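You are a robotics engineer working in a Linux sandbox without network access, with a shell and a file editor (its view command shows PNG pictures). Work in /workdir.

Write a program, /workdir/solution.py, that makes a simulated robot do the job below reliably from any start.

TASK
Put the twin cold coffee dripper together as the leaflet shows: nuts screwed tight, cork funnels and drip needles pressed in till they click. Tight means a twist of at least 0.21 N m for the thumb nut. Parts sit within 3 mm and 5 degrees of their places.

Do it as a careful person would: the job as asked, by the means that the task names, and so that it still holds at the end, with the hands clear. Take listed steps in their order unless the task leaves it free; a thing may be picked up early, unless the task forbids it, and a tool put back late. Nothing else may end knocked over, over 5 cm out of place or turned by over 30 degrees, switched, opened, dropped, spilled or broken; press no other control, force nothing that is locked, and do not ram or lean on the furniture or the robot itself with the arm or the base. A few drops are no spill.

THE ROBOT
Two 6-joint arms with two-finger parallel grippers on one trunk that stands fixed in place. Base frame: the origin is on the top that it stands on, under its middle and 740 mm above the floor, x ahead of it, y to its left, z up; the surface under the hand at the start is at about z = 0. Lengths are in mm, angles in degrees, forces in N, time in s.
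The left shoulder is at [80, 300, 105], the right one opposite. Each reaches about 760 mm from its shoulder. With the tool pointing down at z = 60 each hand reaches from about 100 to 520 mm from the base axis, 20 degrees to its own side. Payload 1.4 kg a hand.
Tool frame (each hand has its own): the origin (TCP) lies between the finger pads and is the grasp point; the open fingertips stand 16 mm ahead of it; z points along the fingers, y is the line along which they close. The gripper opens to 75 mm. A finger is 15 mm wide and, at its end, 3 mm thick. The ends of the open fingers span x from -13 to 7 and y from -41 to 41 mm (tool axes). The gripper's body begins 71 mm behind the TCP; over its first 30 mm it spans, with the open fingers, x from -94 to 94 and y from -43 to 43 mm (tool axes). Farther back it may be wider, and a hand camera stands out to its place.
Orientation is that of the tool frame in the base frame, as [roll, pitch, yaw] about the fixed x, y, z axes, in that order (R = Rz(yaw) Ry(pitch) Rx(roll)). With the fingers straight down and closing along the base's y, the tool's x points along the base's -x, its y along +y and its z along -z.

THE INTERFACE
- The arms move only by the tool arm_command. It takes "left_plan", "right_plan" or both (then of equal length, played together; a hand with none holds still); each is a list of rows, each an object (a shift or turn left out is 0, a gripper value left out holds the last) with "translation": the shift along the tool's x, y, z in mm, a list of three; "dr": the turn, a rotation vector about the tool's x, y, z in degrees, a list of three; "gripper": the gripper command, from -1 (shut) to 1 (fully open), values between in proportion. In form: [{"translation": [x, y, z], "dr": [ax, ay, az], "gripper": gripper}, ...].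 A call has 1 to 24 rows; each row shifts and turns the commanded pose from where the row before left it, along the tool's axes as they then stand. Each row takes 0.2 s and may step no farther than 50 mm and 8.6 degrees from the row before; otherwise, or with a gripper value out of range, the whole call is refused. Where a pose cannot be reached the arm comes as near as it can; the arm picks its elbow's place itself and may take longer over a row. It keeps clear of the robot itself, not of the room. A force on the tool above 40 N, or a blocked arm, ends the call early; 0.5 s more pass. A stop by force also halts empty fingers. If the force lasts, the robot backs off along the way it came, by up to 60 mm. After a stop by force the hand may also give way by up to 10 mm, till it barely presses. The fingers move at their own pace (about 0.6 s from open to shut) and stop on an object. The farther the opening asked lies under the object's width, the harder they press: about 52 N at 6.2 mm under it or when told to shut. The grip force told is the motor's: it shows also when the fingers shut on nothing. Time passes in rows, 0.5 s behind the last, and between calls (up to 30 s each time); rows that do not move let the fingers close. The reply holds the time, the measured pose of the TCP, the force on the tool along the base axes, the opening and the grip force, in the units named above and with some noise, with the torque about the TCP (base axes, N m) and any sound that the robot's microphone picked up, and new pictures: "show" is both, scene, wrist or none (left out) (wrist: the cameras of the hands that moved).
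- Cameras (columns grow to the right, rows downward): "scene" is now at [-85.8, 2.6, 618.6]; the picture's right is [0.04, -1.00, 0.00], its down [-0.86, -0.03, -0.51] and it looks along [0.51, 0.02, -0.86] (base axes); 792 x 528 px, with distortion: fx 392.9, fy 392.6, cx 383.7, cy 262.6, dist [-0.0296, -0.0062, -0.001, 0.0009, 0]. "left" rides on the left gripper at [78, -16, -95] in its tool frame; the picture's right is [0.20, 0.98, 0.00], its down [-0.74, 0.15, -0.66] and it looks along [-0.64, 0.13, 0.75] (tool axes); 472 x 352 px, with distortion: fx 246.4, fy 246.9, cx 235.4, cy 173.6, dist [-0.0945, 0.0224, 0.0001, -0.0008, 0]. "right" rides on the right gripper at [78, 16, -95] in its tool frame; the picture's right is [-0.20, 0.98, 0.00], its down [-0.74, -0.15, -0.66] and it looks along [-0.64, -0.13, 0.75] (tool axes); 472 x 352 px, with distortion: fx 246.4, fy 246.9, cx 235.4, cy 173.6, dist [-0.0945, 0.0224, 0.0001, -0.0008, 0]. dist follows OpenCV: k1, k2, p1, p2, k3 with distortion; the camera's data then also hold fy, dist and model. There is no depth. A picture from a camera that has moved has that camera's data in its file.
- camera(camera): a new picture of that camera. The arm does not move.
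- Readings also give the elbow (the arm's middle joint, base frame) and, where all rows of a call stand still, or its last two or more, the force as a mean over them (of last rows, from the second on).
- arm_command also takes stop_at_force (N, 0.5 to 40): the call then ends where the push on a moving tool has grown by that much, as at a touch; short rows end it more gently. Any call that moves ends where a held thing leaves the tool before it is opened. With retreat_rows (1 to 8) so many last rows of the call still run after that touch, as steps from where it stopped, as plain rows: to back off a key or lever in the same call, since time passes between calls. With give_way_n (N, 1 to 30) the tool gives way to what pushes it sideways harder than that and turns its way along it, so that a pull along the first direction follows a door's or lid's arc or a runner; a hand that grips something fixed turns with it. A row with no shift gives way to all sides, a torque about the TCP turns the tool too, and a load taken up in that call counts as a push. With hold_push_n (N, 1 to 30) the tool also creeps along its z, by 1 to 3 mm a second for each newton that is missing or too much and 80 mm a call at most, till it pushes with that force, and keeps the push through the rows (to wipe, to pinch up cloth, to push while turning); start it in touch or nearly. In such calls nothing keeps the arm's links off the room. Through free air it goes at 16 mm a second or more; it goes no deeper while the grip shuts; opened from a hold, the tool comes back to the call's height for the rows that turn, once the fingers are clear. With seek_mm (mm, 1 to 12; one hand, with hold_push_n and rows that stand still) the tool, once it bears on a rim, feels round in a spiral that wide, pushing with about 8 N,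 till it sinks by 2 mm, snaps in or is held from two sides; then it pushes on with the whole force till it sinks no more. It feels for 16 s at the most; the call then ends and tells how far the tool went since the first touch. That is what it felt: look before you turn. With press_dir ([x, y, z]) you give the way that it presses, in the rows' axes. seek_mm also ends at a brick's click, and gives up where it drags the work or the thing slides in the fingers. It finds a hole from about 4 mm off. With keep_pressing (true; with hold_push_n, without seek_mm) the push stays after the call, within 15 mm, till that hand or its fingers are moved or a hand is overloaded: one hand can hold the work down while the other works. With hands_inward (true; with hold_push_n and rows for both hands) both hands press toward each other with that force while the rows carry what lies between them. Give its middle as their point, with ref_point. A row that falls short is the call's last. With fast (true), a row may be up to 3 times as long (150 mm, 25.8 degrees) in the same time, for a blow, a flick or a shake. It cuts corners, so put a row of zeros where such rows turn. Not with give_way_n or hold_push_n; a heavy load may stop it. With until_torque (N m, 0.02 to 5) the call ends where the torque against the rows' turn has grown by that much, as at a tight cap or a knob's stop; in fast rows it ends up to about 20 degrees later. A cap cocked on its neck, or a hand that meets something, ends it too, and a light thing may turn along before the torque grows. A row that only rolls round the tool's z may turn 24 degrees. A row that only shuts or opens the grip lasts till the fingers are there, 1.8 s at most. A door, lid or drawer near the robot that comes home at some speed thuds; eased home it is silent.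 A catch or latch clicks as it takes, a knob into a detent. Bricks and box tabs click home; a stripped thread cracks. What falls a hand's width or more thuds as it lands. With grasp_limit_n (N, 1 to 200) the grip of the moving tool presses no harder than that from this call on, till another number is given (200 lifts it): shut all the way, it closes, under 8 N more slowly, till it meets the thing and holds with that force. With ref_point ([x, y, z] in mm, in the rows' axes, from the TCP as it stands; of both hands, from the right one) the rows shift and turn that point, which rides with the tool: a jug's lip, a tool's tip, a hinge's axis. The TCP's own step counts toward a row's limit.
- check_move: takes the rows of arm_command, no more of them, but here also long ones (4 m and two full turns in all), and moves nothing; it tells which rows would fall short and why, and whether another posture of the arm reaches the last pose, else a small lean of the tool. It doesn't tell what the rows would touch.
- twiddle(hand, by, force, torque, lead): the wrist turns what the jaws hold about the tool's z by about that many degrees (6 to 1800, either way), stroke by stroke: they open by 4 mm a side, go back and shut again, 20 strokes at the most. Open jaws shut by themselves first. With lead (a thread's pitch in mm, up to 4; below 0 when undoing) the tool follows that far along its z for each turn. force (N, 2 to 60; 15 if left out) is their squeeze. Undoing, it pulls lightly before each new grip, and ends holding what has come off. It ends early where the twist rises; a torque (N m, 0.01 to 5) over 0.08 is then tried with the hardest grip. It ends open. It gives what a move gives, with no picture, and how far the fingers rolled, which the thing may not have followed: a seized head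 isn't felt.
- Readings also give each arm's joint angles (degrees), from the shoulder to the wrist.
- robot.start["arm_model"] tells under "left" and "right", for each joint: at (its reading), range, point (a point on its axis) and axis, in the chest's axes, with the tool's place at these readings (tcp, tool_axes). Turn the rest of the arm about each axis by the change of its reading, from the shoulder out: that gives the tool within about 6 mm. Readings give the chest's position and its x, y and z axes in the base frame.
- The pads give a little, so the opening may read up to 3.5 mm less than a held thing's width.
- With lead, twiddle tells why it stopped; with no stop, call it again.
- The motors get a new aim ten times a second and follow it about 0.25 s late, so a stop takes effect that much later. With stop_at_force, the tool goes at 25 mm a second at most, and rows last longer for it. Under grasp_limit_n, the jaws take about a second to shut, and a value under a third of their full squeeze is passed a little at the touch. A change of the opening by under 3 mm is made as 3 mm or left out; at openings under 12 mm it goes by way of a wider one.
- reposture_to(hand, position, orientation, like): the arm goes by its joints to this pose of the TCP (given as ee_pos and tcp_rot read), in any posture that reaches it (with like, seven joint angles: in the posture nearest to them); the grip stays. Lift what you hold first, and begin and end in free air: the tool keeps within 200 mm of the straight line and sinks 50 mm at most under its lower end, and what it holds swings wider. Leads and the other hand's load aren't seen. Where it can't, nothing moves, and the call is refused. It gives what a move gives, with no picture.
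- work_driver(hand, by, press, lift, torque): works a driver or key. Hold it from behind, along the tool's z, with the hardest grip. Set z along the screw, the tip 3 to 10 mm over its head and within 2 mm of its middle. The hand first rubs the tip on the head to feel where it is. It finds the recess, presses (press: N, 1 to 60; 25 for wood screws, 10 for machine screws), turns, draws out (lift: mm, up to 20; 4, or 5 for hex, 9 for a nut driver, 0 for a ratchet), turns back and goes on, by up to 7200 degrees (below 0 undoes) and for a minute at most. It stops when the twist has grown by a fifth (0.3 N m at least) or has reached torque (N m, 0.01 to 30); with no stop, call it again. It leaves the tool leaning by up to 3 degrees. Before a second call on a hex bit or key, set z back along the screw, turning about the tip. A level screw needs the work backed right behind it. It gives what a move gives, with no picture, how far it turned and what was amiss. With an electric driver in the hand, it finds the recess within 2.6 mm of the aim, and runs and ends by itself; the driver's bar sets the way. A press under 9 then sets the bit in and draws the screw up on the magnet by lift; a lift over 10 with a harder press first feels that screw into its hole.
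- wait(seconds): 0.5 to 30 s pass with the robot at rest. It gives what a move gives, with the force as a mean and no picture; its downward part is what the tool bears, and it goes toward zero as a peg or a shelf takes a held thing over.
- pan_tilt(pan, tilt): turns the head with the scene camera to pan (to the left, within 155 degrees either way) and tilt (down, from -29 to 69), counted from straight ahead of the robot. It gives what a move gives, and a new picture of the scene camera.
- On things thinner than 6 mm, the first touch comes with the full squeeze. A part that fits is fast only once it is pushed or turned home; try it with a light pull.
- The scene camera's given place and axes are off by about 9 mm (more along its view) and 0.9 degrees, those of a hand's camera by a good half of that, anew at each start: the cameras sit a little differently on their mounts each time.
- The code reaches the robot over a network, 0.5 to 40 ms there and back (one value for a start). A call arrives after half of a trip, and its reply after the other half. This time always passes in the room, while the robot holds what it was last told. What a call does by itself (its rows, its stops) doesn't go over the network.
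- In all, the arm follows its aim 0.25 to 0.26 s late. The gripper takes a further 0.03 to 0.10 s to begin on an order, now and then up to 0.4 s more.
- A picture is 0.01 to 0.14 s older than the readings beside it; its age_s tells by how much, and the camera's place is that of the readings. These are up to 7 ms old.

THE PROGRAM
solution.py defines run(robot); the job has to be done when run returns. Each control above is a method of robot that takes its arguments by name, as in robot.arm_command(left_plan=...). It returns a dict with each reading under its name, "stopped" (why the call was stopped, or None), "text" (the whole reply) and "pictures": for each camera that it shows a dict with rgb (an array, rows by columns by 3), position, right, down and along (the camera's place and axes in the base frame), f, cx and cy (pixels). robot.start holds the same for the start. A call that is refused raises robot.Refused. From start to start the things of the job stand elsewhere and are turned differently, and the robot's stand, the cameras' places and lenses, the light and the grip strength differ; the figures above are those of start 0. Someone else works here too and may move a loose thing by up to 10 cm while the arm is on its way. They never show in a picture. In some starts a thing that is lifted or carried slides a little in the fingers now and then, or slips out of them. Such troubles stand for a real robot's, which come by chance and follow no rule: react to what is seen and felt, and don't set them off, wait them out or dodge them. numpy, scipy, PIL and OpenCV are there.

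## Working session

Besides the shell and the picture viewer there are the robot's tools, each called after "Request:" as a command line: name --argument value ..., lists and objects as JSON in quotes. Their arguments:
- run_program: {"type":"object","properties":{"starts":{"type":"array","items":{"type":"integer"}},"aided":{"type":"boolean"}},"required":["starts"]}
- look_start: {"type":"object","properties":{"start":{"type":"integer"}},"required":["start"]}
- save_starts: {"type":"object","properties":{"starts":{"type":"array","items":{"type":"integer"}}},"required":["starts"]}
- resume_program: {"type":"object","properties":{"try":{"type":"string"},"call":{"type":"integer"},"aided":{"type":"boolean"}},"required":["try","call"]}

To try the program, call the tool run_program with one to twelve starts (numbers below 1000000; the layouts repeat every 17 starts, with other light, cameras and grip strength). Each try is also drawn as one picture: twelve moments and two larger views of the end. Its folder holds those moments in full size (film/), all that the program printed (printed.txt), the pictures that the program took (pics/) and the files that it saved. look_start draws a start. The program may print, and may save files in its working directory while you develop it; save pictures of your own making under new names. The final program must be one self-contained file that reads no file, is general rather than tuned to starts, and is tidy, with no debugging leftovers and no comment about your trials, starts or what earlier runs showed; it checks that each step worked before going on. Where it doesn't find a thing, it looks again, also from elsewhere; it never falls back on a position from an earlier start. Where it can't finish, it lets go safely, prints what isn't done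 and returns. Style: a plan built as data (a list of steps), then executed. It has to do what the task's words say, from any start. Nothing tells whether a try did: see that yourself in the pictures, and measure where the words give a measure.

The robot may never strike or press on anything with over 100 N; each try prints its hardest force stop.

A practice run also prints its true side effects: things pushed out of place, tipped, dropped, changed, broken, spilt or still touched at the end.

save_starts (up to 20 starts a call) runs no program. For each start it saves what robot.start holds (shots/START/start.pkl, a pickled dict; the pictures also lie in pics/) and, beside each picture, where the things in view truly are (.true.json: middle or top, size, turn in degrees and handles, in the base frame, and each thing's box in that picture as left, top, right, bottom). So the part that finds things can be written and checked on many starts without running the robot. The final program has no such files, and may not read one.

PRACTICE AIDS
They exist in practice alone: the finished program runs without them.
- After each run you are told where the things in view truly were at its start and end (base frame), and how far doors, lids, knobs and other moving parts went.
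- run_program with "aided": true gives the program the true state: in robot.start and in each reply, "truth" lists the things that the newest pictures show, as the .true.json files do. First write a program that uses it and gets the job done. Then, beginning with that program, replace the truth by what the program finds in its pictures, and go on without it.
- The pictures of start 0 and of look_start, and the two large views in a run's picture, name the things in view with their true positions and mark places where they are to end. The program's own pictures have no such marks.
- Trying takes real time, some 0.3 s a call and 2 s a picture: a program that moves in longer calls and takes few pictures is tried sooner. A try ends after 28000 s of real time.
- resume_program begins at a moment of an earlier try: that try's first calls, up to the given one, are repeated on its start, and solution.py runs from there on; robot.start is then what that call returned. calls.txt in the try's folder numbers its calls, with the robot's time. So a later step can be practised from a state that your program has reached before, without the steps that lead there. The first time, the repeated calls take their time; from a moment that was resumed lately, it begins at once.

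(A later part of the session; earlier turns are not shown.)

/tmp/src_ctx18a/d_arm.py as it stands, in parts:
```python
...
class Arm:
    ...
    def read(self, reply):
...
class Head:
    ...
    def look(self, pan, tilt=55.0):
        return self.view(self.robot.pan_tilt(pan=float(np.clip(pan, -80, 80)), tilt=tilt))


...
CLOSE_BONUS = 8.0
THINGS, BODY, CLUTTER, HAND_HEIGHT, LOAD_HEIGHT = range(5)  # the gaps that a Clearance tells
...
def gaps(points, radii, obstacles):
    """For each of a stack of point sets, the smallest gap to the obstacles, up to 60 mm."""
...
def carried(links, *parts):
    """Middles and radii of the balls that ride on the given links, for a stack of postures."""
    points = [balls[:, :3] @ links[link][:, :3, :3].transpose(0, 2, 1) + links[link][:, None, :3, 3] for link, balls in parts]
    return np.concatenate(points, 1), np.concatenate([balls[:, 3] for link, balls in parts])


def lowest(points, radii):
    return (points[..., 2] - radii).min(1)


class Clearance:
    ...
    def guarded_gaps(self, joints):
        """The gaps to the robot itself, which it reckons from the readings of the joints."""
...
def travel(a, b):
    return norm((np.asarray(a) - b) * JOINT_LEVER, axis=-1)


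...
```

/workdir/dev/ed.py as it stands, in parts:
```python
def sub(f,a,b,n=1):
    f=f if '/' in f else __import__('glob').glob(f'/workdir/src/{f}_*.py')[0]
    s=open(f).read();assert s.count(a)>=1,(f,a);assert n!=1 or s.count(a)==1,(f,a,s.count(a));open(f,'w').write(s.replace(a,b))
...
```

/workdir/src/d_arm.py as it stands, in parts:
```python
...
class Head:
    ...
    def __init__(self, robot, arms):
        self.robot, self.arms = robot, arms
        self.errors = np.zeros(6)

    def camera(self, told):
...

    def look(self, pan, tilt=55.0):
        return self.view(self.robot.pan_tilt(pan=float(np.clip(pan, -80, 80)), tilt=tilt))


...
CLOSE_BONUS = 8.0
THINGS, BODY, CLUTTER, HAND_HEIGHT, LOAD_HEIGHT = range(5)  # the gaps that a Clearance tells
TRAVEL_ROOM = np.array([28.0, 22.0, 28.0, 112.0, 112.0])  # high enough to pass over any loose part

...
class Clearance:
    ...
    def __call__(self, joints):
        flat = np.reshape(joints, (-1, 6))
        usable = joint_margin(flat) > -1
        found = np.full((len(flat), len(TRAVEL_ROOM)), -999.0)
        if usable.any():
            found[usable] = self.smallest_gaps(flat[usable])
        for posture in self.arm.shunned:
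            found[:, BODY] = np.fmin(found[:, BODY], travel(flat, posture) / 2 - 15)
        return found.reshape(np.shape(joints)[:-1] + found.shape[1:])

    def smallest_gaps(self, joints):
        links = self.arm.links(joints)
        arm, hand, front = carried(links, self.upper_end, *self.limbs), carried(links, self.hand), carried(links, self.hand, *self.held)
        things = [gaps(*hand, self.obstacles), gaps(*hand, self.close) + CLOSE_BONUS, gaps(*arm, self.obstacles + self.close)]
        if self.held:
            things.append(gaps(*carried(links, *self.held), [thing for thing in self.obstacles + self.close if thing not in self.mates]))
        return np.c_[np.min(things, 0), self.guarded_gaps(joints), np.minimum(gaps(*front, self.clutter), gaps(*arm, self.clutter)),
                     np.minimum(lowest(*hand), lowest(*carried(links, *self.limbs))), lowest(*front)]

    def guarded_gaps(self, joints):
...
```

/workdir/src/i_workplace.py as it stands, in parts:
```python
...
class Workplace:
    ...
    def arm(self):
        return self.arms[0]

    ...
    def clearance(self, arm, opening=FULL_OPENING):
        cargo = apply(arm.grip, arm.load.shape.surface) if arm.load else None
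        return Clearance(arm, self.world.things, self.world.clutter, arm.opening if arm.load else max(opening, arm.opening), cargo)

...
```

```bash
cd /workdir; sed -n 290,560p src/j_job.py; cat src/z_main.py; cat dev/harness.py
```

```text
            self.steer([raised(goal, height) for height in np.linspace(start, end, int((start - end) / 4) + 2)[1:]])
        if shove and self.height_over(goal) > enough:
            DEV("shove", shove, self.height_over(goal))
            joints = arm.joints_for(self.holding(raised(goal, end + 2)))
            arm.follow([joints + arm.bias + shove * arm.give(joints, arm.grip[:3, 3])], rest=0)
        DEV("lower", difference(arm.load.pose, goal, arm.load.foot), end, enough)
        return self.height_over(goal) < enough

    def pass_rim(self, goal, rim, end, shove, allowance):
        """Try to bring the load past a rim and on down to a height; tells whether it went in, allowing for an error in its height."""
        self.poise(raised(goal, rim + 5))
        if rim - end > 6:
            if not self.lower(goal, rim - 6, rim - 3.5 + allowance, shove):
                return False
            goal = shift(*(self.arm.load.foot - goal[:3, 3]) * [0.5, 0.5, 0]) @ goal
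        return self.lower(goal, end - 2, end + min(3, 0.4 * rim) + allowance, shove)

    def rise(self, goal, height):
        """Bring the load back up to a height over a pose, and take a picture from there."""
        heights = np.linspace(self.height_over(goal), height, int(abs(height - self.height_over(goal)) / 8) + 2)
        return self.arm.view(self.steer([raised(goal, height) for height in heights], rest=1, show="wrist"))

    def fit(self, step):
        """Put a part in its place."""
        seat = SEATS[step.kind]
        if step.key in self.world.fitted:
            return
        if not self.arm.load:
            self.fetch(step)
        arm, thing, berth = self.arm, self.arm.load, self.seat_berth(step)
        spin, view = self.bring(berth)
        arm.clicked = False
        for rim, end in zip(seat.rims, [rim + HOVER for rim in seat.rims[1:]] + [seat.stop]):
            for number, offset in enumerate(spiral(seat.pecks)):
                goal = self.seat_for_arm(step, view) @ spin
                DEV("goal", offset, difference(goal, self.seat_pose(step) @ spin, goal[:3, 3]))
                goal = shift(*apply(turn(Z, heading_of(arm.tool())), offset + [seat.lead, 0, 0])) @ goal
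                if self.pass_rim(goal, rim, end, seat.shove, min(0.6 * number, 1.5) * (rim < 8)):
                    break
                view = self.rise(goal, rim + HOVER)
                self.check_load(view, berth)
            else:
                raise Trouble(f"the {step.kind} does not go in")
            if end > seat.stop:
                view = arm.view()
        self.world.fitted[step.key] = thing
        self.turned[thing] = 0.0
        if arm.clicked:
            self.fastened.add(thing)
        self.let_go(raised(self.seat_pose(step), seat.rest * (not arm.clicked)) @ spin)
        if not self.seems_seated(self.leave(), step):
            self.inspect(step)

    def seat_for_arm(self, step, view):
        """A seat in terms of the arm. The shelf hides its own, so it is taken to be off as much as the place where the shelf lay."""
        if step.kind == "shelf":
            rest = self.world.of_kind("shelf rest")[0]
            error = inv(self.world.surveyed["shelf"]) @ raised(rest.pose, rest.shape.height)
            if norm(error[:3, 3]) < 8 and abs(yaw_of(error)) < 1:
                return self.seat_pose(step) @ error
        return Sighting(self.world, view, step).seat()

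    def seems_seated(self, view, step):
        """Whether one picture leaves no doubt that a part sits in its place."""
        world = self.world
        thing = world.fitted.pop(step.key)
        sighting = Sighting(world, view, step)
        world.fitted[step.key] = thing
        expected = sighting.seat() @ inv(self.seat_pose(step)) @ thing.pose
        view, others = view.suited_to(thing.kind), [seen for other, seen in sighting.copies.items() if other is not thing]
        seated, astray = thing.close_up(expected), thing.close_up(expected)
        align([view], [seated], others, expected, [1.5, 1.5, 1.5, 0.7, 0.7, 0], search=True)
        off = align([view], [astray], others, expected, [3, 3, 4, 4, 4, 0], search=True)
        match, rival = view.bears_out(seated, others), view.bears_out(astray, others)
        DEV("VERIFY", str(step), off, match, rival)
        DEV("view", "verify", view, [astray], others)
        DEV("truth", self.arm, thing)
        return match > 0.5 * sure(thing.kind) and (rival < 1.15 * match + 0.03 or looks_seated(thing, off))

    def inspect(self, step):
        """Make sure from two sides that a part sits in its place; if it does not, it counts as a loose part again."""
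        world, thing = self.world, self.world.fitted[step.key]
        seen, credit = self.examine(thing)
        DEV("INSPECT", difference(seen.pose, thing.pose, thing.middle))
        if credit > 0.6 * BORNE_OUT and looks_seated(thing, difference(seen.pose, thing.pose, thing.middle)):
            return
        del world.fitted[step.key]
        self.fastened.discard(thing)
        if credit < BORNE_OUT:
            world.lose(thing)
            raise Trouble(f"the {thing.kind} is not in its place")
        thing.pose = seen.pose
        raise Trouble(f"the {thing.kind} sits askew")

    # -- fastening --------------------------------------------------------------

    def fastening_berth(self, step):
        world, thing, seat = self.world, self.world.fitted[step.key], SEATS[step.kind]
        return Berth(step.kind, HOLDS[seat.handle or step.kind], standing(*thing.foot, yaw_of(world.base.pose)), 18,
                     world.things, world.clutter, [thing] + self.beside(step), force=seat.force)

    def approach(self, step, berth, arm, grasp):
        """Bring the hand down to a part that is in its place; returns its berth as the camera sees it."""
        self.use(arm)
        way = berth.way_up(arm, grasp)
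        self.go(way[-1], berth.hold.opening)
        seen = Sighting(self.world, self.descend(way), step).seat()
        berth = replace(berth, pose=seen @ inv(self.seat_pose(step)) @ berth.pose)
        self.mark_way_out(berth, grasp)
        arm.glide([raised(berth.pose, height) @ grasp for height in (10, 5, 1)])
        arm.settle(berth.pose @ grasp)
        return berth

    def close_on(self, berth):
        arm = self.arm
        arm.follow([arm.aim], opening=0, rest=4)
        if abs(arm.opening - berth.hold.width) > 4:
            arm.shunned.append(arm.joints)
            raise Trouble(f"the fingers did not close on the {berth.kind}")

    def press(self, step):
        """Press a part in till it clicks."""
        self.fit(step)
        thing = self.world.fitted[step.key]
        if thing in self.fastened:
            return
        berth = self.fastening_berth(step)
        hold, carry = berth.hold, best_carry([berth], berth, self.arms)
        if carry.arm is None:
            raise Trouble(f"neither hand can press the {step.kind}")
        carry.arm.clicked = False
        self.approach(step, berth, carry.arm, carry.grasp)
        DEV("stack", self, step, "open")
        if hold.width < hold.opening:
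            self.close_on(berth)
        arm, start = self.arm, self.arm.joints
        DEV("stack", self, step, "shut")
        with suppress(Trouble):  # under this strain the arm may count as blocked; the click alone tells
            self.bear_down(hold.pads)
        if arm.clicked:
            self.fastened.add(thing)
            thing.pose = self.seat_pose(step)
        DEV("stack", self, step, "click")
        arm.resync(arm.joints_for(shift(*apply(turn(Z, heading_of(arm.tool())), AT_EASE)) @ arm.tool(start)))
        DEV("stack", self, step, "relax")
        self.release(hold.opening)
        DEV("stack", self, step, "free")
        self.leave()
        if thing not in self.fastened:
            arm.shunned.append(start)
            raise Trouble(f"the {step.kind} did not click")

    def bear_down(self, point):
        """Press straight down with a point of the tool, ever harder, till something clicks."""
        arm, start = self.arm, self.arm.joints
        give, preload = arm.give(start, point), min(PRELOAD, PRELOAD_LEAD / arm.softness(start, point))
        DEV("softness", arm.name, arm.softness(start, point), 180 - tilt_of(arm.tool()), heading_of(arm.tool()))
        arm.follow([start + share * preload * give for share in (0.5, 0.5, 1)], rest=0)
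        way, spin = (give @ arm.jacobian(start, point)).reshape(2, 3) @ link_poses(arm.aim, arm.side)[-1][:3, :3]
        for force in PRESSING_FORCES:
            if not arm.clicked:
                arm.command([{"dr": spin.tolist()}] * 2, hold_push_n=force, press_dir=(way / norm(way)).tolist())
                DEV("press", force, apply(arm.tool(), point) - apply(arm.tool(start), point))

    def best_stroke(self, berth):
        """The arm and the grasp for the longest clockwise stroke about a nut, and its length."""
        turns, options = np.arange(350, -1, -10.0), []
        for rank, arm in enumerate(self.arms):
            for lean in HOLDS["nut"].leans:
                grasps = turn(Z, turns) @ HOLDS["nut"].grasp(lean)
                merits = berth.merits(arm, grasps)
                for steps in range(4, 15):
                    worst = np.min([np.roll(merits, -k) for k in range(steps + 1)], 0)
                    options.append((4 * steps + worst.max() - 6 * rank - 0.3 * abs(lean - 22), arm, grasps[worst.argmax()], 10.0 * steps))
        merit, arm, grasp, stroke = max(options, key=lambda option: option[0])
        if merit < NO_MERIT:
            raise Trouble("neither hand can turn the nut")
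        DEV("stroke", arm.name, merit, 180 - tilt_of(grasp), heading_of(grasp), stroke)
        return arm, grasp, stroke

    def tighten(self, step):
        """Screw a nut down stroke by stroke, till the wrist feels that it is tight."""
        self.fit(step)
        nut, hold, berth = self.world.fitted[step.key], HOLDS["nut"], self.fastening_berth(step)
        if nut in self.fastened:
            return
        arm, grasp, stroke = self.best_stroke(berth)
        berth = self.approach(step, berth, arm, grasp)
        seat = raised(berth.pose, -self.nut_height(nut))

        def swing(start, end, pace, opening, pause, rest):
            """Set the fingers, wait so many rows for them, and turn the hand about the nut."""
            angles = np.linspace(start, end, int(np.ceil(abs(end - start) / pace)) + 1)[1:]
            aims = arm.joints_for(raised(seat, self.nut_height(nut) - 0.5) @ turn(Z, -angles) @ grasp) + arm.bias
            arm.send([arm.aim] * pause + [*aims] + [aims[-1]] * rest, {0: opening}, fast=True)

        idle, twists, angle = [0.055], [0.0], 0.0  # idle: the twists that the joints' friction alone shows
        limit = max(self.turned[nut], 360 * THREAD_TURNS) + 400
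        while nut not in self.fastened and self.turned[nut] < limit:
            if angle > stroke - 5:
                swing(angle, 0, 23, hold.opening - 6, 2, 1)
                angle = 0.0
            free = 360 * THREAD_TURNS - 120 - self.turned[nut]
            by = min(stroke - angle, free if free > 24 else 24 if twists[-1] < 0.07 else 9 if twists[-1] < 0.18 else 5)
            swing(angle, angle + by, 17, 0, 0 if angle else 3, 2)
            angle, self.turned[nut] = angle + by, self.turned[nut] + by
            nut.pose = raised(self.seat_pose(step), self.nut_height(nut))
            if abs(arm.opening - hold.width) > 4:
                raise Trouble("the fingers lost the nut")
            if free > 24:
                idle.append(arm.twist)
            twists.append(arm.twist - np.median(idle))
            DEV("twist", self.turned[nut], twists[-1], arm.aim - arm.joints, arm.reply[f"{arm.name}_moment"], arm.opening)
            if twists[-1] > TIGHT_TWIST or np.mean(twists[-8:]) > LEAST_TWIST:
                self.fastened.add(nut)
        self.mark_way_out(replace(berth, pose=seat), turn(Z, -angle) @ grasp)
        arm.follow([arm.aim], opening=hold.opening, rest=3)
        self.leave()
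        if nut not in self.fastened:
            raise Trouble("the nut does not get tight")

    def nut_height(self, nut):
        return THREAD_PITCH * max(0.0, THREAD_TURNS - self.turned[nut] / 360)

    # -- when things go wrong -----------------------------------------------------

    def recover(self):
        """Relax the arm and bring it up into free air, with whatever it still holds."""
        arm = self.arm
        arm.resync()
        if arm.load and abs(arm.opening - arm.hold.width) > 5:
            self.world.lose(arm.load)
            arm.load = None
        if not arm.load:
            arm.follow([arm.aim], opening=min(FULL_OPENING, max(arm.opening + 16, 34)), rest=3)
        if len(self.way_out):
            self.leave()

    def start_afresh(self, step):
        """After trouble, set down what is held so as to take it anew, or see whether the step's part is still in its place."""
        self.recover()
        if self.arm.load:
            self.put_aside(upright=self.seat_berth(step).best(self.arm, inv(self.arm.grip))[0] > NO_MERIT)
        elif step.key in self.world.fitted:
            with suppress(Trouble):
                self.inspect(step)

    def attempt(self, step, tries=8):
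        for number in range(1, tries + 1):
            try:
                if number > 1:
                    self.start_afresh(step)
                DEV("step", self, step)
                return getattr(self, step.action)(step)
            except Exception as trouble:
                DEV("TROUBLE", str(step), trouble, *[] if isinstance(trouble, Trouble) else ["CRASH", traceback.format_exc()])
                if number == tries or isinstance(trouble, DeadEnd):
                    raise

    def withdraw(self):
        """Put down what is still in the hand, at worst right where it is, and get the hands clear."""
        for put_down in [self.put_aside] * 2 + [self.put_straight_down] * 3:
            with suppress(Exception):
                self.recover()
                if self.arm.load:
                    put_down()
                if not self.arm.load:
                    return self.park()


def run(robot):
    job, plan = Job(robot), build_plan()
    try:
        job.survey()
        while plan:
            job.attempt(plan[0])
            plan.pop(0)
    except Exception as trouble:
        print(f"Stopped, because {trouble}. Not done: {', '.join(map(str, plan))}.")
    if job.world.clutter:
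        job.withdraw()
import pickle,time,sys,os,traceback
np.set_printoptions(precision=2,suppress=True,linewidth=250)
NAMES={'coffee flask':'flask','cork funnel':'cork','dripper leg':'leg','dripper shelf':'shelf','thumb nut':'nut','grounds cup':'cup','mesh filter':'filter','water tank':'tank','drip needle':'needle','tank lid':'lid'}
class Log:
    def __init__(s,r,n=0): s.r=r; s.start=r.start; s.Refused=r.Refused; s.f=open('log.txt','w'); s.n=n; s.k=0; s.t0=time.time(); s.truth=[]; s.clock=0; s.y0=0
    def __getattr__(s,n):
        def f(**k):
            t=time.time()
            try: o=getattr(s.r,n)(**k)
            except s.r.Refused as e: s.say('  REFUSED',n,e);raise
            s.n+=1;s.clock=o.get('clock',s.clock)
            if o.get('pictures'): s.truth=o.get('truth',[])
            h='left' if 'left_plan' in k or k.get('hand')=='left' or k.get('camera')=='left' else 'right'
            extra={a:b for a,b in o.items() if not a.startswith(('left_','right_','chest','head','text','truth','pictures','clock','left joints','right joints')) and b is not None}
            s.say(f"  #{s.n} {n} {h} t={o.get('clock')} real={time.time()-t:.1f} rows={len(k.get(h+'_plan',[]))} F={o.get(h+'_contact_force')} w={o.get(h+'_grip_width')} {extra or ''}")
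            return o
        return f
    def say(s,*a): print(*[round(x,2) if isinstance(x,float) else x for x in a],file=s.f,flush=True)
def draw(view,things,others=None,S=2,col=(0,255,0),img=None):
    if img is None: img=cv2.resize(view.rgb,None,fx=S,fy=S,interpolation=cv2.INTER_CUBIC)
    for t in things:
        P,_=view.visible_edges(t,things if others is None else others,5)
        for u in view.project(P): cv2.circle(img,tuple(np.round(((u+.5)*S-.5)*8).astype(int)),7,col,-1,cv2.LINE_AA,3)
    return img
class Pk(pickle.Pickler):
    def persistent_id(s,o):
        if o is LOG: return ('log',)
        if isinstance(o,type) and globals().get(o.__name__) is o and o.__module__==Thing.__module__: return ('cls',o.__name__)
        if isinstance(o,Shape):
            for k,v in SHAPES.items():
                if v is o: return ('shape',k)
        if isinstance(o,View): return ('none',)
class Upk(pickle.Unpickler):
    def persistent_load(s,p): return LOG if p[0]=='log' else globals()[p[1]] if p[0]=='cls' else SHAPES[p[1]] if p[0]=='shape' else None
def DEV(tag,*a):
    if tag=='view':
        name,view,things,others=a;LOG.k+=1;f=f'v{LOG.k:03d}_{name}.jpg';cv2.imwrite(f,np.ascontiguousarray(draw(view,things,others)[...,::-1]),[1,88]);LOG.say('   pic',f)
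    elif tag=='truth':
        arm,th=a;c=[t for t in LOG.truth if NAMES.get(t['name'])==th.kind];mid=apply(th.pose,[0,0,th.shape.height/2])
        if c:
            t=min(c,key=lambda t:norm(np.array(t['centre'])-mid));LOG.say('   truth',th.kind,t['centre'],t['foot_top_z'],'tilt',t['tilt'],'yaw',t['yaw'],'| believed-true',mid[:2]-t['centre'][:2],round(th.foot[2]-t['foot_top_z'][0],1),'tilt',round(tilt_of(th.pose),1))
    elif tag=='stack':
        job,step,label=a
        if step.kind=='needle':
            arm=job.arm;LOG.camera(camera=arm.name);p=job.seat_pose(step)[:2,3]
            LOG.say('STACK',step.place,label,round(heading_of(arm.tool())),apply(arm.tool(),HOLDS['needle'].pads).round(2).tolist(),[(NAMES[t['name']],t['centre'],t['tilt']) for t in LOG.truth if NAMES.get(t['name']) in('needle','tank','cup') and norm(np.array(t['centre'][:2])-p)<25])
    elif tag=='world':
        LOG.y0=a[0].world.base.foot[1]
        for t in a[0].world.things: LOG.say('   thing',t.kind,t.foot,round(yaw_of(t.pose),1))
        for x in a[0].arms: LOG.say('   errors',x.name,x.errors)
    elif tag=='step':
        job,step=a;f=f'state_{LOG.n}.pkl';c=job.world.clutter;c.field=c.field.astype(np.float16);Pk(open(f,'wb')).dump((job,step));c.field=c.field.astype(float)
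        LOG.say('STEP',str(step),f,'sim',LOG.clock,'real',round(time.time()-LOG.t0))
    else: LOG.say(tag,*a)
_run=run
def run(robot):
    global LOG
    conf=eval(open('/workdir/dev/conf.txt').read());LOG=Log(robot)
    try:
        if isinstance(conf.get('resume'),list):
            clock=lambda f:float([l for l in open('/workdir/runs/'+f.split('/')[0]+'/log.txt') if l.startswith('STEP') and f.split('/')[1] in l][0].split()[-3])
            conf['resume']=min(conf['resume'],key=lambda f:abs(clock(f)-robot.start['clock']))
        if conf.get('resume'):
            LOG.n=int(conf['resume'].split('_')[-1][:-4]);job,step=Upk(open('/workdir/runs/'+conf['resume'],'rb')).load();job.world.clutter.field=job.world.clutter.field.astype(float);job.world.clutter.__dict__.setdefault('furniture',[]);job.__dict__.setdefault('slides',[]);job.world.__dict__.setdefault('lost_kinds',set());job.world.__dict__.setdefault('surveyed',{t.kind:t.pose for t in job.world.first_seen});job.world.hints=[]
            for a in job.arms: a.__dict__.setdefault('hold',a.load and HOLDS[a.load.kind])
            plan=build_plan();plan=plan[plan.index(step):][:conf.get('steps',99)]
            if conf.get('exp'): exec(open('/workdir/dev/'+conf['exp']).read(),dict(globals(),job=job,step=step))
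            else:
                for st in plan: job.attempt(st)
                job.withdraw()
        else:
            if conf.get('steps'):
                full=build_plan();globals()['build_plan']=lambda:full[:conf['steps']]
            LOG.say('cwd',os.getcwd());dice=np.random.default_rng(int(abs(robot.start['left_ee_pos'][0])*10+abs(robot.start['right_ee_pos'][2])*1e4))
            if dice.random()<conf.get('inspect',0):
                old=Job.seems_seated;Job.seems_seated=lambda *a:old(*a) and False
            if conf.get('drop'):
                todo=[k for k in conf['drop'] if dice.random()<conf.get('share',1)];send=Arm.send
                def dropping(self,aims,openings,show='none',**o):
                    if self.load and not openings and len(aims)>7 and self.load.kind in todo and dice.random()<0.4:
                        todo.remove(self.load.kind);k=int(dice.integers(4,len(aims)))
                        send(self,aims[:k],{k-3:min(self.opening+7,75)});send(self,[self.aim]*3,{0:0});LOG.say('NOTE dropped',self.load.kind,self.load.foot,self.reply.get('heard'))
                        raise Trouble('dropped for practice')
                    return send(self,aims,openings,show,**o)
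                Arm.send=dropping
            if conf.get('exp'):
                job=Job(LOG);job.survey();exec(open('/workdir/dev/'+conf['exp']).read(),dict(globals(),job=job,conf=conf,dice=dice))
            else: _run(LOG)
    except Exception: LOG.say('CRASH',traceback.format_exc());print('CRASH',traceback.format_exc()[-300:])
    if not conf.get('resume'): LOG.pan_tilt(pan=float(np.degrees(np.arctan2(LOG.y0,450))),tilt=48.)
    LOG.say('FINAL',[(NAMES.get(t['name'],t['name']),t['centre'],t['tilt']) for t in LOG.truth])
    LOG.say('END sim',LOG.clock,'real',round(time.time()-LOG.t0),'cpu',round(time.process_time()),'rss',__import__('resource').getrusage(0).ru_maxrss//1024)
```

```bash
cd /workdir; cat /tmp/t6.py; cat /tmp/t3.py; cat dev/exp_invert.py; cat dev/st.py; sed -n 1,120p src/c_vision.py
```

```text
import sys;sys.argv.append('x')
exec(open('/tmp/t3.py').read())
IM=[]
def DEV(tag,*a):
    if tag=='changes':
        v,ch,new=a;im=v.rgb.copy();im[ch]=im[ch]*0.6+[0,0,100];im[new>0]=[255,0,0];IM.append(im)
def warp(old,new):
    px=np.stack(np.meshgrid(np.arange(792),np.arange(528)),-1).reshape(-1,2)
    m=np.nan_to_num(old.project(new.on_level(px,0)),nan=-9).reshape(528,792,2).astype(np.float32)
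    return cv2.remap(old.rgb,m,None,cv2.INTER_LINEAR)
for run,src,text,o,n,near in(('067_start98','067_start98','fit the right cup','011','351',(136,177)),('067_start95','066_start95','fit the left cup','010','412',(382,-276)),('067_start98','066_start98','fit the left cup','011','340',(421,526))):
    job,step=state_at(run,text);w=job.world
    cup=min(w.of_kind('cup'),key=lambda t:norm(t.foot[:2]-near));w.lose(cup)
    for a in job.arms: a.joints=PARKED[a.side]
    old,new=(job.head.view({'pictures':{'scene':picture(f'runs/{src}/pics/{k}_scene.png')}}) for k in(o,n))
    old.rgb=warp(old,new);old.pose=new.pose;old.masked=np.uint8(old.rgb.sum(2)==0)
    t=time.time();c=Changes([(old,new)],w.things);print(round(time.time()-t,2),[(p.round().tolist(),round(a)) for p,a in c.spots])
cv2.imwrite('/tmp/m.png',np.vstack([np.hstack(IM[:2]),np.hstack([IM[2],IM[2]*0])])[...,::-1])
exec(open('/workdir/dev/st.py').read())
def hand_view(png,job,opening=75.):
    p=picture(png);arm=next(a for a in job.arms if a.name in png)
    told=shift(*p['position']);told[:3,:3]=Rotation.from_matrix(np.c_[p['right'],p['down'],p['along']]).as_matrix()
    nominal=np.diag([1.0,arm.side,1.0,1.0])@CAMERA_MOUNT@np.diag([arm.side,1.0,1.0,1.0])
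    arm.joints=inverse_kinematics(told@inv(nominal),arm.side,np.inf);arm.opening=opening
    return arm.view({'pictures':{arm.name:p}})
def state_at(run,text):
    l=[l for l in open(f'/workdir/runs/{run}/log.txt') if l.startswith('STEP '+text)][0]
    return load(run+'/'+l.split()[-5])
if __name__=='__main__' and len(sys.argv)==1:
  ims=[]
  for run,src,near,pics in(('067_start95','066_start95',(382,-276),['400_right','415_right']),('067_start98','066_start98',(421,526),['353_left','354_left','357_left','359_left','364_left'])):
    job,step=state_at(run,'fit the left cup');w=job.world
    cup=min(w.of_kind('cup'),key=lambda t:norm(t.foot[:2]-near));w.lose(cup)
    for p in pics:
        v=hand_view(f'/workdir/runs/{src}/pics/{p}.png',job)
        F=w.find_fallen(v,'cup');print(p,[(round(float(c),2),t.middle.round().tolist(),round(tilt_of(t.pose))) for c,t in F[:4]])
        im=draw(v,[t for c,t in F[:3]],w.things);cv2.imwrite(f'/tmp/f_{p}.png',im[...,::-1])
        tint=likeness(v.colours(w.things),'cup');cv2.imwrite(f'/tmp/t_{p}.png',cv2.resize(np.uint8(255*tint),None,fx=2,fy=2))
w=job.world
def hop(thing,hold,stances):
    src=[replace(b,hold=hold) for b in job.sources(thing.kind) if b.close[0] is thing]
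    best=Carry(NO_MERIT);seen=[]
    for spot in job.free_spots(thing.kind,hold):
        p=spot.pose[:3,3]
        if p[0]<260 or any(norm(p-q)<1 for q in seen): continue
        seen.append(p)
        for st in stances:
            c=best_carry(src,replace(spot,pose=shift(*p)@st),job.arms,staging=True)
            if c.merit>best.merit and tilt_of(st)<170:
                ih=HOLDS['inverted '+thing.kind];lying=replace(c.target,hold=ih,mates=None)
                c=replace(c,merit=min(c.merit,best_carry([lying],replace(c.target,hold=ih,pose=shift(*p)@resting(thing.kind,180,0)),job.arms,staging=True).merit))
            if c.merit>best.merit: best=c
        if best.merit>15 or len(seen)>7: break
    if not best.arm: raise Trouble('no hop')
    if not job.take(best,False):
        if thing not in w.things: raise Trouble('gone')
        return hop(thing,hold,stances)
    job.set_down(best.target)
kinds=list(conf['kinds']);i=int(dice.integers(len(kinds)))
for kind in [kinds[(i+k*conf.get('stride',1))%len(kinds)] for k in range(conf.get('count',2))]:
  try:
    LOG.say('NOTE invert',kind)
    thing=min(w.of_kind(kind),key=lambda t:abs(t.foot[0]-330)+0.3*abs(t.foot[1]-w.base.foot[1]));step=Step('fit',kind,SEATS[kind].places[0])
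    hop(thing,HOLDS[kind],[resting(kind,102 if kind in DISCS else FALLEN_TILTS[kind][0],yaw) for yaw in range(0,360,45)])
    if kind not in DISCS:
        hop(thing,HOLDS['inverted '+kind],[resting(kind,180,0)])
        if dice.random()<0.5: w.lose(thing)
        else: thing.pose=standing(*thing.middle[:2]);w.lost_kinds.add(kind);LOG.say('NOTE believed upright')
    spot=thing.middle.copy();done=False
    for attempt in range(10):
      try:
        DEV('step',job,step)
        if not w.searched: job.search()
        src=job.sources(kind);seat=job.seat_berth(step)
        src=[min(src,key=lambda b:norm(b.pose[:2,3]-spot[:2]))];th=src[0].close[0]
        c=job.next_carry(src,seat);up=th.upright
        if job.take(c,False):
            if up: job.put_aside();done=True;break
            job.set_down(c.target);spot=c.target.pose[:3,3]
      except Trouble as e:
        LOG.say('TROUBLE',e);job.recover()
        if job.arm.load: job.put_aside()
    LOG.say('NOTE result',kind,done,[(t['centre'],t['tilt']) for t in LOG.truth if NAMES.get(t['name'])==kind])
  except Exception as e:
    LOG.say('TROUBLE',traceback.format_exc()[-300:]);job.withdraw()
job.withdraw()
exec(open('/workdir/dev/inhand_data.py').read().split("if __name__")[0])
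def load(f):
    job,step=Upk(open('/workdir/runs/'+f,'rb')).load();job.world.clutter.field=job.world.clutter.field.astype(float);job.world.__dict__.setdefault('searched',True);job.world.clutter.__dict__.setdefault('furniture',[]);job.__dict__.setdefault('slides',[]);job.world.__dict__.setdefault('lost_kinds',set());job.world.__dict__.setdefault('surveyed',{t.kind:t.pose for t in job.world.first_seen})
    for a in job.arms: a.__dict__.setdefault('hold',a.load and HOLDS[a.load.kind])
    return job,step
def states(run): return sorted([f.split('runs/')[1] for f in glob.glob(f'/workdir/runs/{run}/state_*.pkl')],key=lambda f:int(f.split('_')[-1][:-4]))
RUNS=[f'039_start{k}' for k in (1,3,4,6,7)]+[f'043_start{k}' for k in (0,2,5,8,9,10,11,12,13,14,15,16)]
def view_of(run,jpg,job,opening=46.):
    png=original('/workdir/runs/'+run,jpg);p=picture(png);arm=next(a for a in job.arms if a.name in png)
    told=shift(*p['position']);told[:3,:3]=Rotation.from_matrix(np.c_[p['right'],p['down'],p['along']]).as_matrix()
    nominal=np.diag([1.0,arm.side,1.0,1.0])@CAMERA_MOUNT@np.diag([arm.side,1.0,1.0,1.0])
    arm.joints=inverse_kinematics(told@inv(nominal),arm.side,np.inf);arm.opening=opening
    return arm.view({'pictures':{arm.name:p}})


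# ---------------------------------------------------------------------------
# Pictures, and fitting the edges of known shapes to them
# ---------------------------------------------------------------------------
class View:
    """One picture with the pose of the camera that took it, and what carried that camera."""

    def __init__(self, picture, carrier=None):
        self.rgb, self.carrier = picture["rgb"], carrier
        self.pose = shift(*picture["position"])
        self.pose[:3, :3] = Rotation.from_matrix(np.c_[picture["right"], picture["down"], picture["along"]]).as_matrix()
        self.reading = self.pose  # what the carrier needs to tell where its camera was
        self.focal = np.array([picture["f"], picture.get("fy", picture["f"])])
        self.centre = np.array([picture["cx"], picture["cy"]])
        self.distortion = np.asarray(picture.get("dist", np.zeros(5)), float)
        self.masked = np.zeros(self.rgb.shape[:2], np.uint8)
        self.screen = np.zeros(4)  # a plane in the camera's frame, in front of which nothing is masked
        image = cv2.GaussianBlur(self.rgb.astype(np.float32), (0, 0), 0.6)
        self.take_edges(image, 10 / np.sqrt(cv2.GaussianBlur(image, (0, 0), 1.5) + 8))

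    def take_edges(self, image, gain):
        """The gain evens out the picture's grain between light and shade."""
        self.gradient, self.gain = [cv2.Sobel(image, -1, dx, 1 - dx) / 8 for dx in (1, 0)], gain
        gx, gy = (gradient * gain for gradient in self.gradient)
        tensor = np.dstack([(gx * gx - gy * gy).mean(2), (2 * gx * gy).mean(2)])
        self.grain = tensor / (norm(tensor, axis=2, keepdims=True) + 4)  # edge directions, by twice their angle

    def suited_to(self, kind):
        """This view, or for a glass vessel one whose edges are mostly those of its tint."""
        if not SHAPES[kind].clear:
            return self
        levels, view = 20 * np.sqrt(self.rgb.astype(np.float32) + 8), copy(self)
        light = cv2.GaussianBlur(levels.mean(2), (0, 0), 0.6)
        if kind == "flask":
            green = cv2.GaussianBlur(levels @ np.float32([-0.5, 1, -0.5]), (0, 0), 1.0)
            image = np.dstack([8 * cv2.GaussianBlur(np.clip(green - np.median(green), -4, 7), (0, 0), 1.2), 0.5 * light])
        else:
            image = np.dstack([cv2.GaussianBlur(levels @ np.float32([-1, 0, 1]), (0, 0), 0.8), 0.3 * light])
        view.take_edges(image, np.ones_like(image))
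        return view

    @property
    def eye(self):
        return self.pose[:3, 3]

    def steepness(self, point):
        return (self.eye - point)[2] / norm(self.eye - point)

    def to_pixels(self, local):
        flat = local[..., :2] / np.maximum(local[..., 2:], 1e-3)
        x, y = flat[..., 0], flat[..., 1]
        r2 = np.minimum(x * x + y * y, 3)
        k1, k2, p1, p2 = self.distortion[:4]
        gain = 1 + r2 * (k1 + r2 * k2)
        bent = [x * gain + 2 * p1 * x * y + p2 * (r2 + 2 * x * x), y * gain + p1 * (r2 + 2 * y * y) + 2 * p2 * x * y]
        return np.stack(bent, -1) * self.focal + self.centre

    def project(self, points):
        return self.to_pixels(apply(inv(self.pose), points))

    def on_level(self, pixels, z):
        """Where the rays through the pixels meet a level plane; NaN where they do not."""
        matrix = np.array([[self.focal[0], 0, self.centre[0]], [0, self.focal[1], self.centre[1]], [0, 0, 1]])
        flat = cv2.undistortPoints(np.asarray(pixels, float).reshape(-1, 1, 2), matrix, self.distortion)[:, 0]
        rays = np.c_[flat, np.ones(len(flat))] @ self.pose[:3, :3].T
        return self.eye + rays * ((z - self.eye[2]) / np.where(rays[:, 2] < -0.1, rays[:, 2], np.nan))[:, None]

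    def pixel_grid(self, step):
        rows, columns = self.masked.shape
        return np.stack(np.meshgrid(np.arange(4, columns - 4, step), np.arange(4, rows - 4, step)), -1).reshape(-1, 2)

    def colours(self, things):
        """Lightness, red over green and green over blue as logarithms, counted from the table's own colour."""
        red, green, blue = cv2.split(np.log(cv2.GaussianBlur(self.rgb.astype(np.float32), (0, 0), 0.8) + 6))
        colours = np.dstack([(red + green + blue) / 3, red - green, green - blue])
        spots = self.on_level(self.pixel_grid(12), 0)
        spots = spots[on_table(spots)]
        spots = spots[self.unhidden(spots, things)]
        seen = sample(colours, self.project(spots)) if len(spots) > 20 else colours[::12, ::12].reshape(-1, 3)
        greyest = seen[np.argsort(norm(seen[:, 1:], axis=1))[:int(0.7 * len(seen))]]
        return colours - np.median(seen[norm(seen[:, 1:] - np.median(greyest[:, 1:], 0), axis=1) < 0.08], 0)

    def spots(self, points):
        """The pixels of points, and which of them fall within the picture and not on a masked part of it."""
        local = apply(inv(self.pose), points)
        pixels = self.to_pixels(local)
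        inside = (local[..., 2] > 20) & ((pixels > 3) & (pixels < np.array(self.rgb.shape[1::-1]) - 4)).all(-1)
        index = np.where(inside[..., None], pixels + 0.5, 0).astype(int)
        return pixels, inside & ((self.masked[index[..., 1], index[..., 0]] == 0) | (local @ self.screen[:3] + self.screen[3] > 0))

    def shows(self, points):
        return self.spots(points)[1]

    def unhidden(self, points, things):
        keep = self.shows(points)
        for thing in things:
            if keep.any() and thing.near_sight(points[keep], self.eye):
                keep[keep] = ~thing.hides(points[keep], self.eye)
        return keep

    def mask_balls(self, balls):
        local = apply(inv(self.pose), balls[:, :3])
        around = np.array([[np.cos(a), np.sin(a), 0] for a in np.arange(0, 2 * np.pi, 0.5)])
        for centre, radius in zip(local, balls[:, 3]):
            if centre[2] > radius + 20:
                facing = Rotation.align_vectors(centre[None], UP[None])[0].apply(around)
                self.mask_hull(apply(self.pose, centre + radius * facing), 1)

    def mask_hull(self, points, margin):
        hull = cv2.convexHull(np.clip(self.project(points), -2e4, 2e4).round().astype(np.int32))
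        cv2.fillConvexPoly(self.masked, hull, 1)
        cv2.polylines(self.masked, [hull], True, 1, 2 * margin + 1)

    def normals(self, points, directions):
        along = self.project(points + 0.2 * directions) - self.project(points)
        return along[..., ::-1] * [1, -1] / np.maximum(norm(along, axis=-1, keepdims=True), 1e-9)

    def contrast(self, pixels, normals, steps):
        """Strength of the edge across the normals at some steps along them, less what runs the other way."""
```

```bash
cd /workdir; cat src/g_grasping.py | sed -n 1,170p
```

```text
# ---------------------------------------------------------------------------
# Choosing the arm, and the way it holds a part
# ---------------------------------------------------------------------------
ANY_TURN = tuple(range(-180, 180, 10))
HALF_TURN = (0, 180)


@dataclass(frozen=True)
class Hold:
    """How the fingers take a kind of part."""
    height: float  # of the pads on the part
    depth: float  # of that place beyond the TCP
    width: float
    opening: float  # before and after the grip
    lift: float  # how far the part comes straight up from where it lay
    leans: tuple  # of the fingers against the part's axis, the best first
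    proof: float = np.inf  # how much of a picture has to speak for it before the part counts as slid
    turns: tuple = ANY_TURN  # about its axis, that leave the part the same
    heading: float = 0.0
    cant: float = 0.0  # by how much the part may hang askew above its place
    aside: float = -1.5  # of the pads' place along the tool's x

    @property
    def pads(self):
        return np.array([self.aside, 0.0, self.depth])

    def grasp(self, lean):
        """The tool's pose in the part's frame."""
        return tool_pose((0, 0, self.height), self.heading, lean) @ shift(*-self.pads)


HOLDS = {
    "flask": Hold(60, 4, 53.5, 75, 30, (15, 22, 8, 30, 38, 45, 52), 14),
    "cork": Hold(12, 10, 54.5, 75, 25, (10, 4, 16, 22), 7),
    "leg": Hold(90, 4, 15.5, 40, 22, (18, 14, 22, 10, 26, 30, 36), 4, HALF_TURN),
    "shelf": Hold(5, 10, 57.5, 75, 25, (25, 30, 20, 15, 10, 35), 15, HALF_TURN, heading=90, cant=8),
    "nut": Hold(11, 10, 26.5, 46, 25, (22, 16, 28, 10), 9),
    "cup": Hold(56, 4, 53.5, 75, 30, (28, 22, 35, 16, 42, 50), 8),
    "filter": Hold(54, 9, 11, 34, 25, (35, 28, 42, 22, 50, 56), 5),
    "tank": Hold(62, 4, 55.5, 75, 25, (35, 42, 28, 50, 56), 22),
    "needle": Hold(81, 9, 11, 34, 30, (50, 46, 54, 58, 62, 66), 7),
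    "lid": Hold(13, 10, 54.5, 75, 25, (42, 39, 45, 36), 8),
    "lying leg": Hold(75, 11, 55, 75, 22, (), turns=HALF_TURN, heading=90),
    "inverted flask": Hold(14, 4, 53.5, 75, 30, ()),
    "inverted cork": Hold(9, 12, 54.5, 75, 25, ()),
    "inverted nut": Hold(6.5, 12, 26.5, 46, 25, ()),
    "inverted cup": Hold(28, 4, 53.5, 75, 30, ()),
    "inverted tank": Hold(30, 4, 55.5, 75, 25, ()),
    "inverted lid": Hold(9, 12, 54.5, 75, 25, ()),
    "cork's top": Hold(20, 16.5, 26, 26, 18, (10, 4, 16, 22, 28), aside=4.5),  # the fingertips stand on it
}


def hold_for(kind, pose):
    stance = "" if tilt_of(pose) < 30 else "lying " if tilt_of(pose) < 150 else "inverted "
    return HOLDS.get(stance + kind, HOLDS[kind])


def staging_leans(source, target):
    """Leans for moving a part to a handier place, which share out between both ends by how much it is tilted there."""
    middle = round((tilt_of(source) + tilt_of(target)) / 2)
    flatter = np.array([10, 0, 5, 15, 20, -5, -10, 30, 38, 46, 54]) * (1 if middle < 110 else -1)
    return tuple(dict.fromkeys(sign * lean for lean in middle + flatter for sign in (1, -1)))


def raised(pose, height):
    return shift(z=height) @ pose


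@dataclass(frozen=True, eq=False)
class Berth:
    """A pose at which a part is taken or left, and what surrounds it there."""
    kind: str
    hold: Hold
    pose: np.ndarray
    lift: float  # how far the way up from there is straight
    obstacles: list
    clutter: Clutter
    close: list = ()  # things that the fingers are meant to come close to, the part itself first
    mates: list = None  # things that the part may touch as it is put there; None where it is only taken
    force: float = 0.0  # with which it is pressed home
    choices: dict = field(default_factory=dict, init=False)  # by arm and lean

    def way_up(self, arm, grasps):
        """Postures that lead up from here: straight up by the lift, then back along the fingers to a height for travelling."""
        hold = self.hold
        heights = np.linspace(0, self.lift, int(self.lift / 9) + 2)
        straight = [arm.eased(raised(self.pose @ grasps, height), hold.cant * (height > 0), hold.pads) for height in heights]
        hanging = max(((hold.height * UP - SHAPES[self.kind].surface) @ self.pose[Z, :3]).max(), 30 * (tilt_of(self.pose) > LYING))
        end = np.full(grasps.shape[:-2] + (6,), np.nan)
        for extra in (0, 10, -10, 20, -20, 30):
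            high = arm.leaning_out(straight[-1], extra, hold.pads)
            back = np.maximum(TRAVEL_ROOM[LOAD_HEIGHT] + hanging - high[..., 2, 3], 25) / np.maximum(-high[..., 2, 2], 0.5)
            high[..., :3, 3] -= back[..., None] * high[..., :3, 2]
            joints = arm.joints_for(high)
            end = np.where((np.isnan(end[..., 0]) & (arm.margin(joints) > 3))[..., None], joints, end)
        postures = arm.joints_for(np.array(straight))
        return np.stack([*postures, *np.linspace(postures[-1], end, SLANT_STEPS + 1)[1:]], -2)

    def merits(self, arm, grasps):
        """How good each of some grasps, which differ by a turn about the part's axis, is; far below zero where it will not do."""
        ways = self.way_up(arm, grasps)
        pressing = ways[:, 0] + self.force * arm.give(ways[:, 0], self.hold.pads)
        margin = np.minimum(arm.margin(ways).min(1), joint_margin(pressing))
        uneven = np.abs((self.pose @ grasps)[:, Z, Y])  # one finger is lower than the other
        merits, usable = np.full(len(ways), -999.0), (margin > 2) & (uneven < 0.55)
        if usable.any():
            cargo = None if self.mates is None else apply(inv(grasps[0]), SHAPES[self.kind].surface)
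            samples = ways[usable][:, [0, *range(-SLANT_STEPS - 1, 0)]]
            clearance = Clearance(arm, self.obstacles, self.clutter, self.hold.opening, cargo, self.close, self.mates or ())
            things, body, room, height, _ = clearance(samples).min(1).T
            gap = np.minimum(things, height + CLOSE_BONUS)
            awkward = np.abs(samples[:, 0, 4:]) @ [0.04, 0.03] + 25 * uneven[usable]
            for posture in arm.shunned:
                awkward += 0.25 * np.maximum(80 - travel(ways[usable], posture).min(1), 0)
            if self.force:
                awkward += 14 * np.maximum(arm.softness(samples[:, 0], self.hold.pads) - 4.5, 0)
            merits[usable] = (np.minimum(margin[usable], 8) + np.minimum(gap, 14) + 0.5 * np.minimum(body - 20, 0) + 2 * np.minimum(body - 1, 0)
                              + 0.3 * np.minimum(room, 25) + 0.8 * np.minimum(room, 0) - awkward - 500 * ((gap < 4) | (body < -10) | (room < -50)))
        return merits

    def best(self, arm, grasp):
        """The best way for an arm to turn a grasp about the part's axis: its merit, and the turned grasp."""
        grasps = turn(Z, np.array(self.hold.turns, float)) @ grasp
        merits = self.merits(arm, grasps)
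        return merits.max(), grasps[merits.argmax()]

    def choice(self, arm, lean):
        if (arm, lean) not in self.choices:
            self.choices[arm, lean] = self.best(arm, self.hold.grasp(lean))
        return self.choices[arm, lean]

    def as_source(self):
        return replace(self, hold=hold_for(self.kind, self.pose), mates=None)


@dataclass(frozen=True)
class Carry:
    """One way to take a part so that it can be brought to another berth."""
    merit: float
    source: Berth = None
    target: Berth = None
    arm: Arm = None
    grasp: np.ndarray = None


SLANT_STEPS = 5
FULL_MERIT, NO_MERIT = 29.5, -100.0  # of a berth that leaves nothing to be desired, and of one that will not do
GOOD_MERIT, DETOUR = 10.0, 15.0  # the merit of a carry that needs no stop on the way, and what such a stop costs
MOST_TURN = 115.0  # by which one carry can right a part


def best_carry(sources, target, arms, staging=False):
    """The best way to bring one of the parts to the target, preferring the first arm; it has no arm where there is none."""
    leans = staging_leans(sources[0].pose, target.pose) if staging else target.hold.leans
    options = sorted(((0.4 if staging else 1.4) * number + 3 * rank, rank, lean) for rank in range(len(arms)) for number, lean in enumerate(leans))
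    best = Carry(NO_MERIT)
    for cost, rank, lean in options:
        for source in sources if 2 * FULL_MERIT - cost > best.merit + 2 else ():
            merit, grasp = source.choice(arms[rank], lean)
            if merit + FULL_MERIT - cost > best.merit + 2:
                merit += target.choice(arms[rank], lean)[0] - cost
                best = max(best, Carry(merit, source, target, arms[rank], grasp), key=lambda carry: carry.merit)
    return best
```

```bash
cd /workdir; cp -r src /tmp/src_ctx19a; cat dev/ed.py; cat > /tmp/e1.py <<'EOF'
exec(open('/workdir/dev/ed.py').read())
# shunned postures as a gap of their own
sub('d','THINGS, BODY, CLUTTER, HAND_HEIGHT, LOAD_HEIGHT = range(5)','THINGS, BODY, CLUTTER, HAND_HEIGHT, LOAD_HEIGHT, SHUNNED = range(6)')
sub('d','np.array([28.0, 22.0, 28.0, 112.0, 112.0])','np.array([28.0, 22.0, 28.0, 112.0, 112.0, 22.0])')
sub('d','''        for posture in self.arm.shunned:
            found[:, BODY] = np.fmin(found[:, BODY], travel(flat, posture) / 2 - 15)
''','')
sub('d','''        return np.c_[np.min(things, 0), self.guarded_gaps(joints), np.minimum(gaps(*front, self.clutter), gaps(*arm, self.clutter)),
                     np.minimum(lowest(*hand), lowest(*carried(links, *self.limbs))), lowest(*front)]
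''','''        shunned = np.min([np.full(len(joints), 60.0)] + [travel(joints, posture) / 2 - 15 for posture in self.arm.shunned], 0)
        return np.c_[np.min(things, 0), self.guarded_gaps(joints), np.minimum(gaps(*front, self.clutter), gaps(*arm, self.clutter)),
                     np.minimum(lowest(*hand), lowest(*carried(links, *self.limbs))), lowest(*front), shunned]
''')
sub('g','''            things, body, room, height, _ = clearance(samples).min(1).T
            gap = np.minimum(things, height + CLOSE_BONUS)
''','''            things, body, room, height, _, shunned = clearance(samples).min(1).T
            gap, body = np.minimum(things, height + CLOSE_BONUS), np.minimum(body, shunned)
''')
sub('d','''    def look(self, pan, tilt=55.0):
        return self.view(self.robot.pan_tilt(pan=float(np.clip(pan, -80, 80)), tilt=tilt))
''','''    def look(self, pan, tilt):
        view = self.view(self.robot.pan_tilt(pan=float(pan), tilt=float(tilt)))
        self.bearings[view] = pan, tilt
        return view
''')
sub('d','''        self.robot, self.arms = robot, arms
        self.errors = np.zeros(6)
''','''        self.robot, self.arms = robot, arms
        self.errors = np.zeros(6)
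''')
EOF
grep -n "head.look\|head.view\|look_from_head\|way_out" src/*
```

```text
def sub(f,a,b,n=1):
    f=f if '/' in f else __import__('glob').glob(f'/workdir/src/{f}_*.py')[0]
    s=open(f).read();assert s.count(a)>=1,(f,a);assert n!=1 or s.count(a)==1,(f,a,s.count(a));open(f,'w').write(s.replace(a,b))
def between(f,a,b,new):
    f=f if '/' in f else __import__('glob').glob(f'/workdir/src/{f}_*.py')[0]
    s=open(f).read();assert s.count(a)==1,(f,a,s.count(a));i=s.index(a);j=s.index(b,i+1) if b else len(s);open(f,'w').write(s[:i]+new+s[j:])
src/i_workplace.py:74:    def look_from_head(self, target):
src/i_workplace.py:76:        view = self.head.look(np.degrees(np.arctan2(target[1], target[0] + 40)))
src/i_workplace.py:120:            views = [self.head.look(pan + aside, tilt) for aside in (0, -35, 35)]
src/i_workplace.py:158:                view = self.look_from_head(world.lost_at)
src/j_job.py:31:        self.way_out = []  # postures that lead back up from where the hand has gone down
src/j_job.py:85:        self.way_out = within_range(way)
src/j_job.py:88:    def mark_way_out(self, berth, grasp):
src/j_job.py:92:            self.way_out = way
src/j_job.py:96:        arm, way = self.arm, self.way_out
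src/j_job.py:97:        self.way_out = []
src/j_job.py:187:        self.mark_way_out(replace(source, pose=pose), carry.grasp)
src/j_job.py:238:        load, self.way_out = self.arm.load, self.arm.joints[None]
src/j_job.py:398:        self.mark_way_out(berth, grasp)
src/j_job.py:505:        self.mark_way_out(replace(berth, pose=seat), turn(Z, -angle) @ grasp)
src/j_job.py:525:        if len(self.way_out):
```

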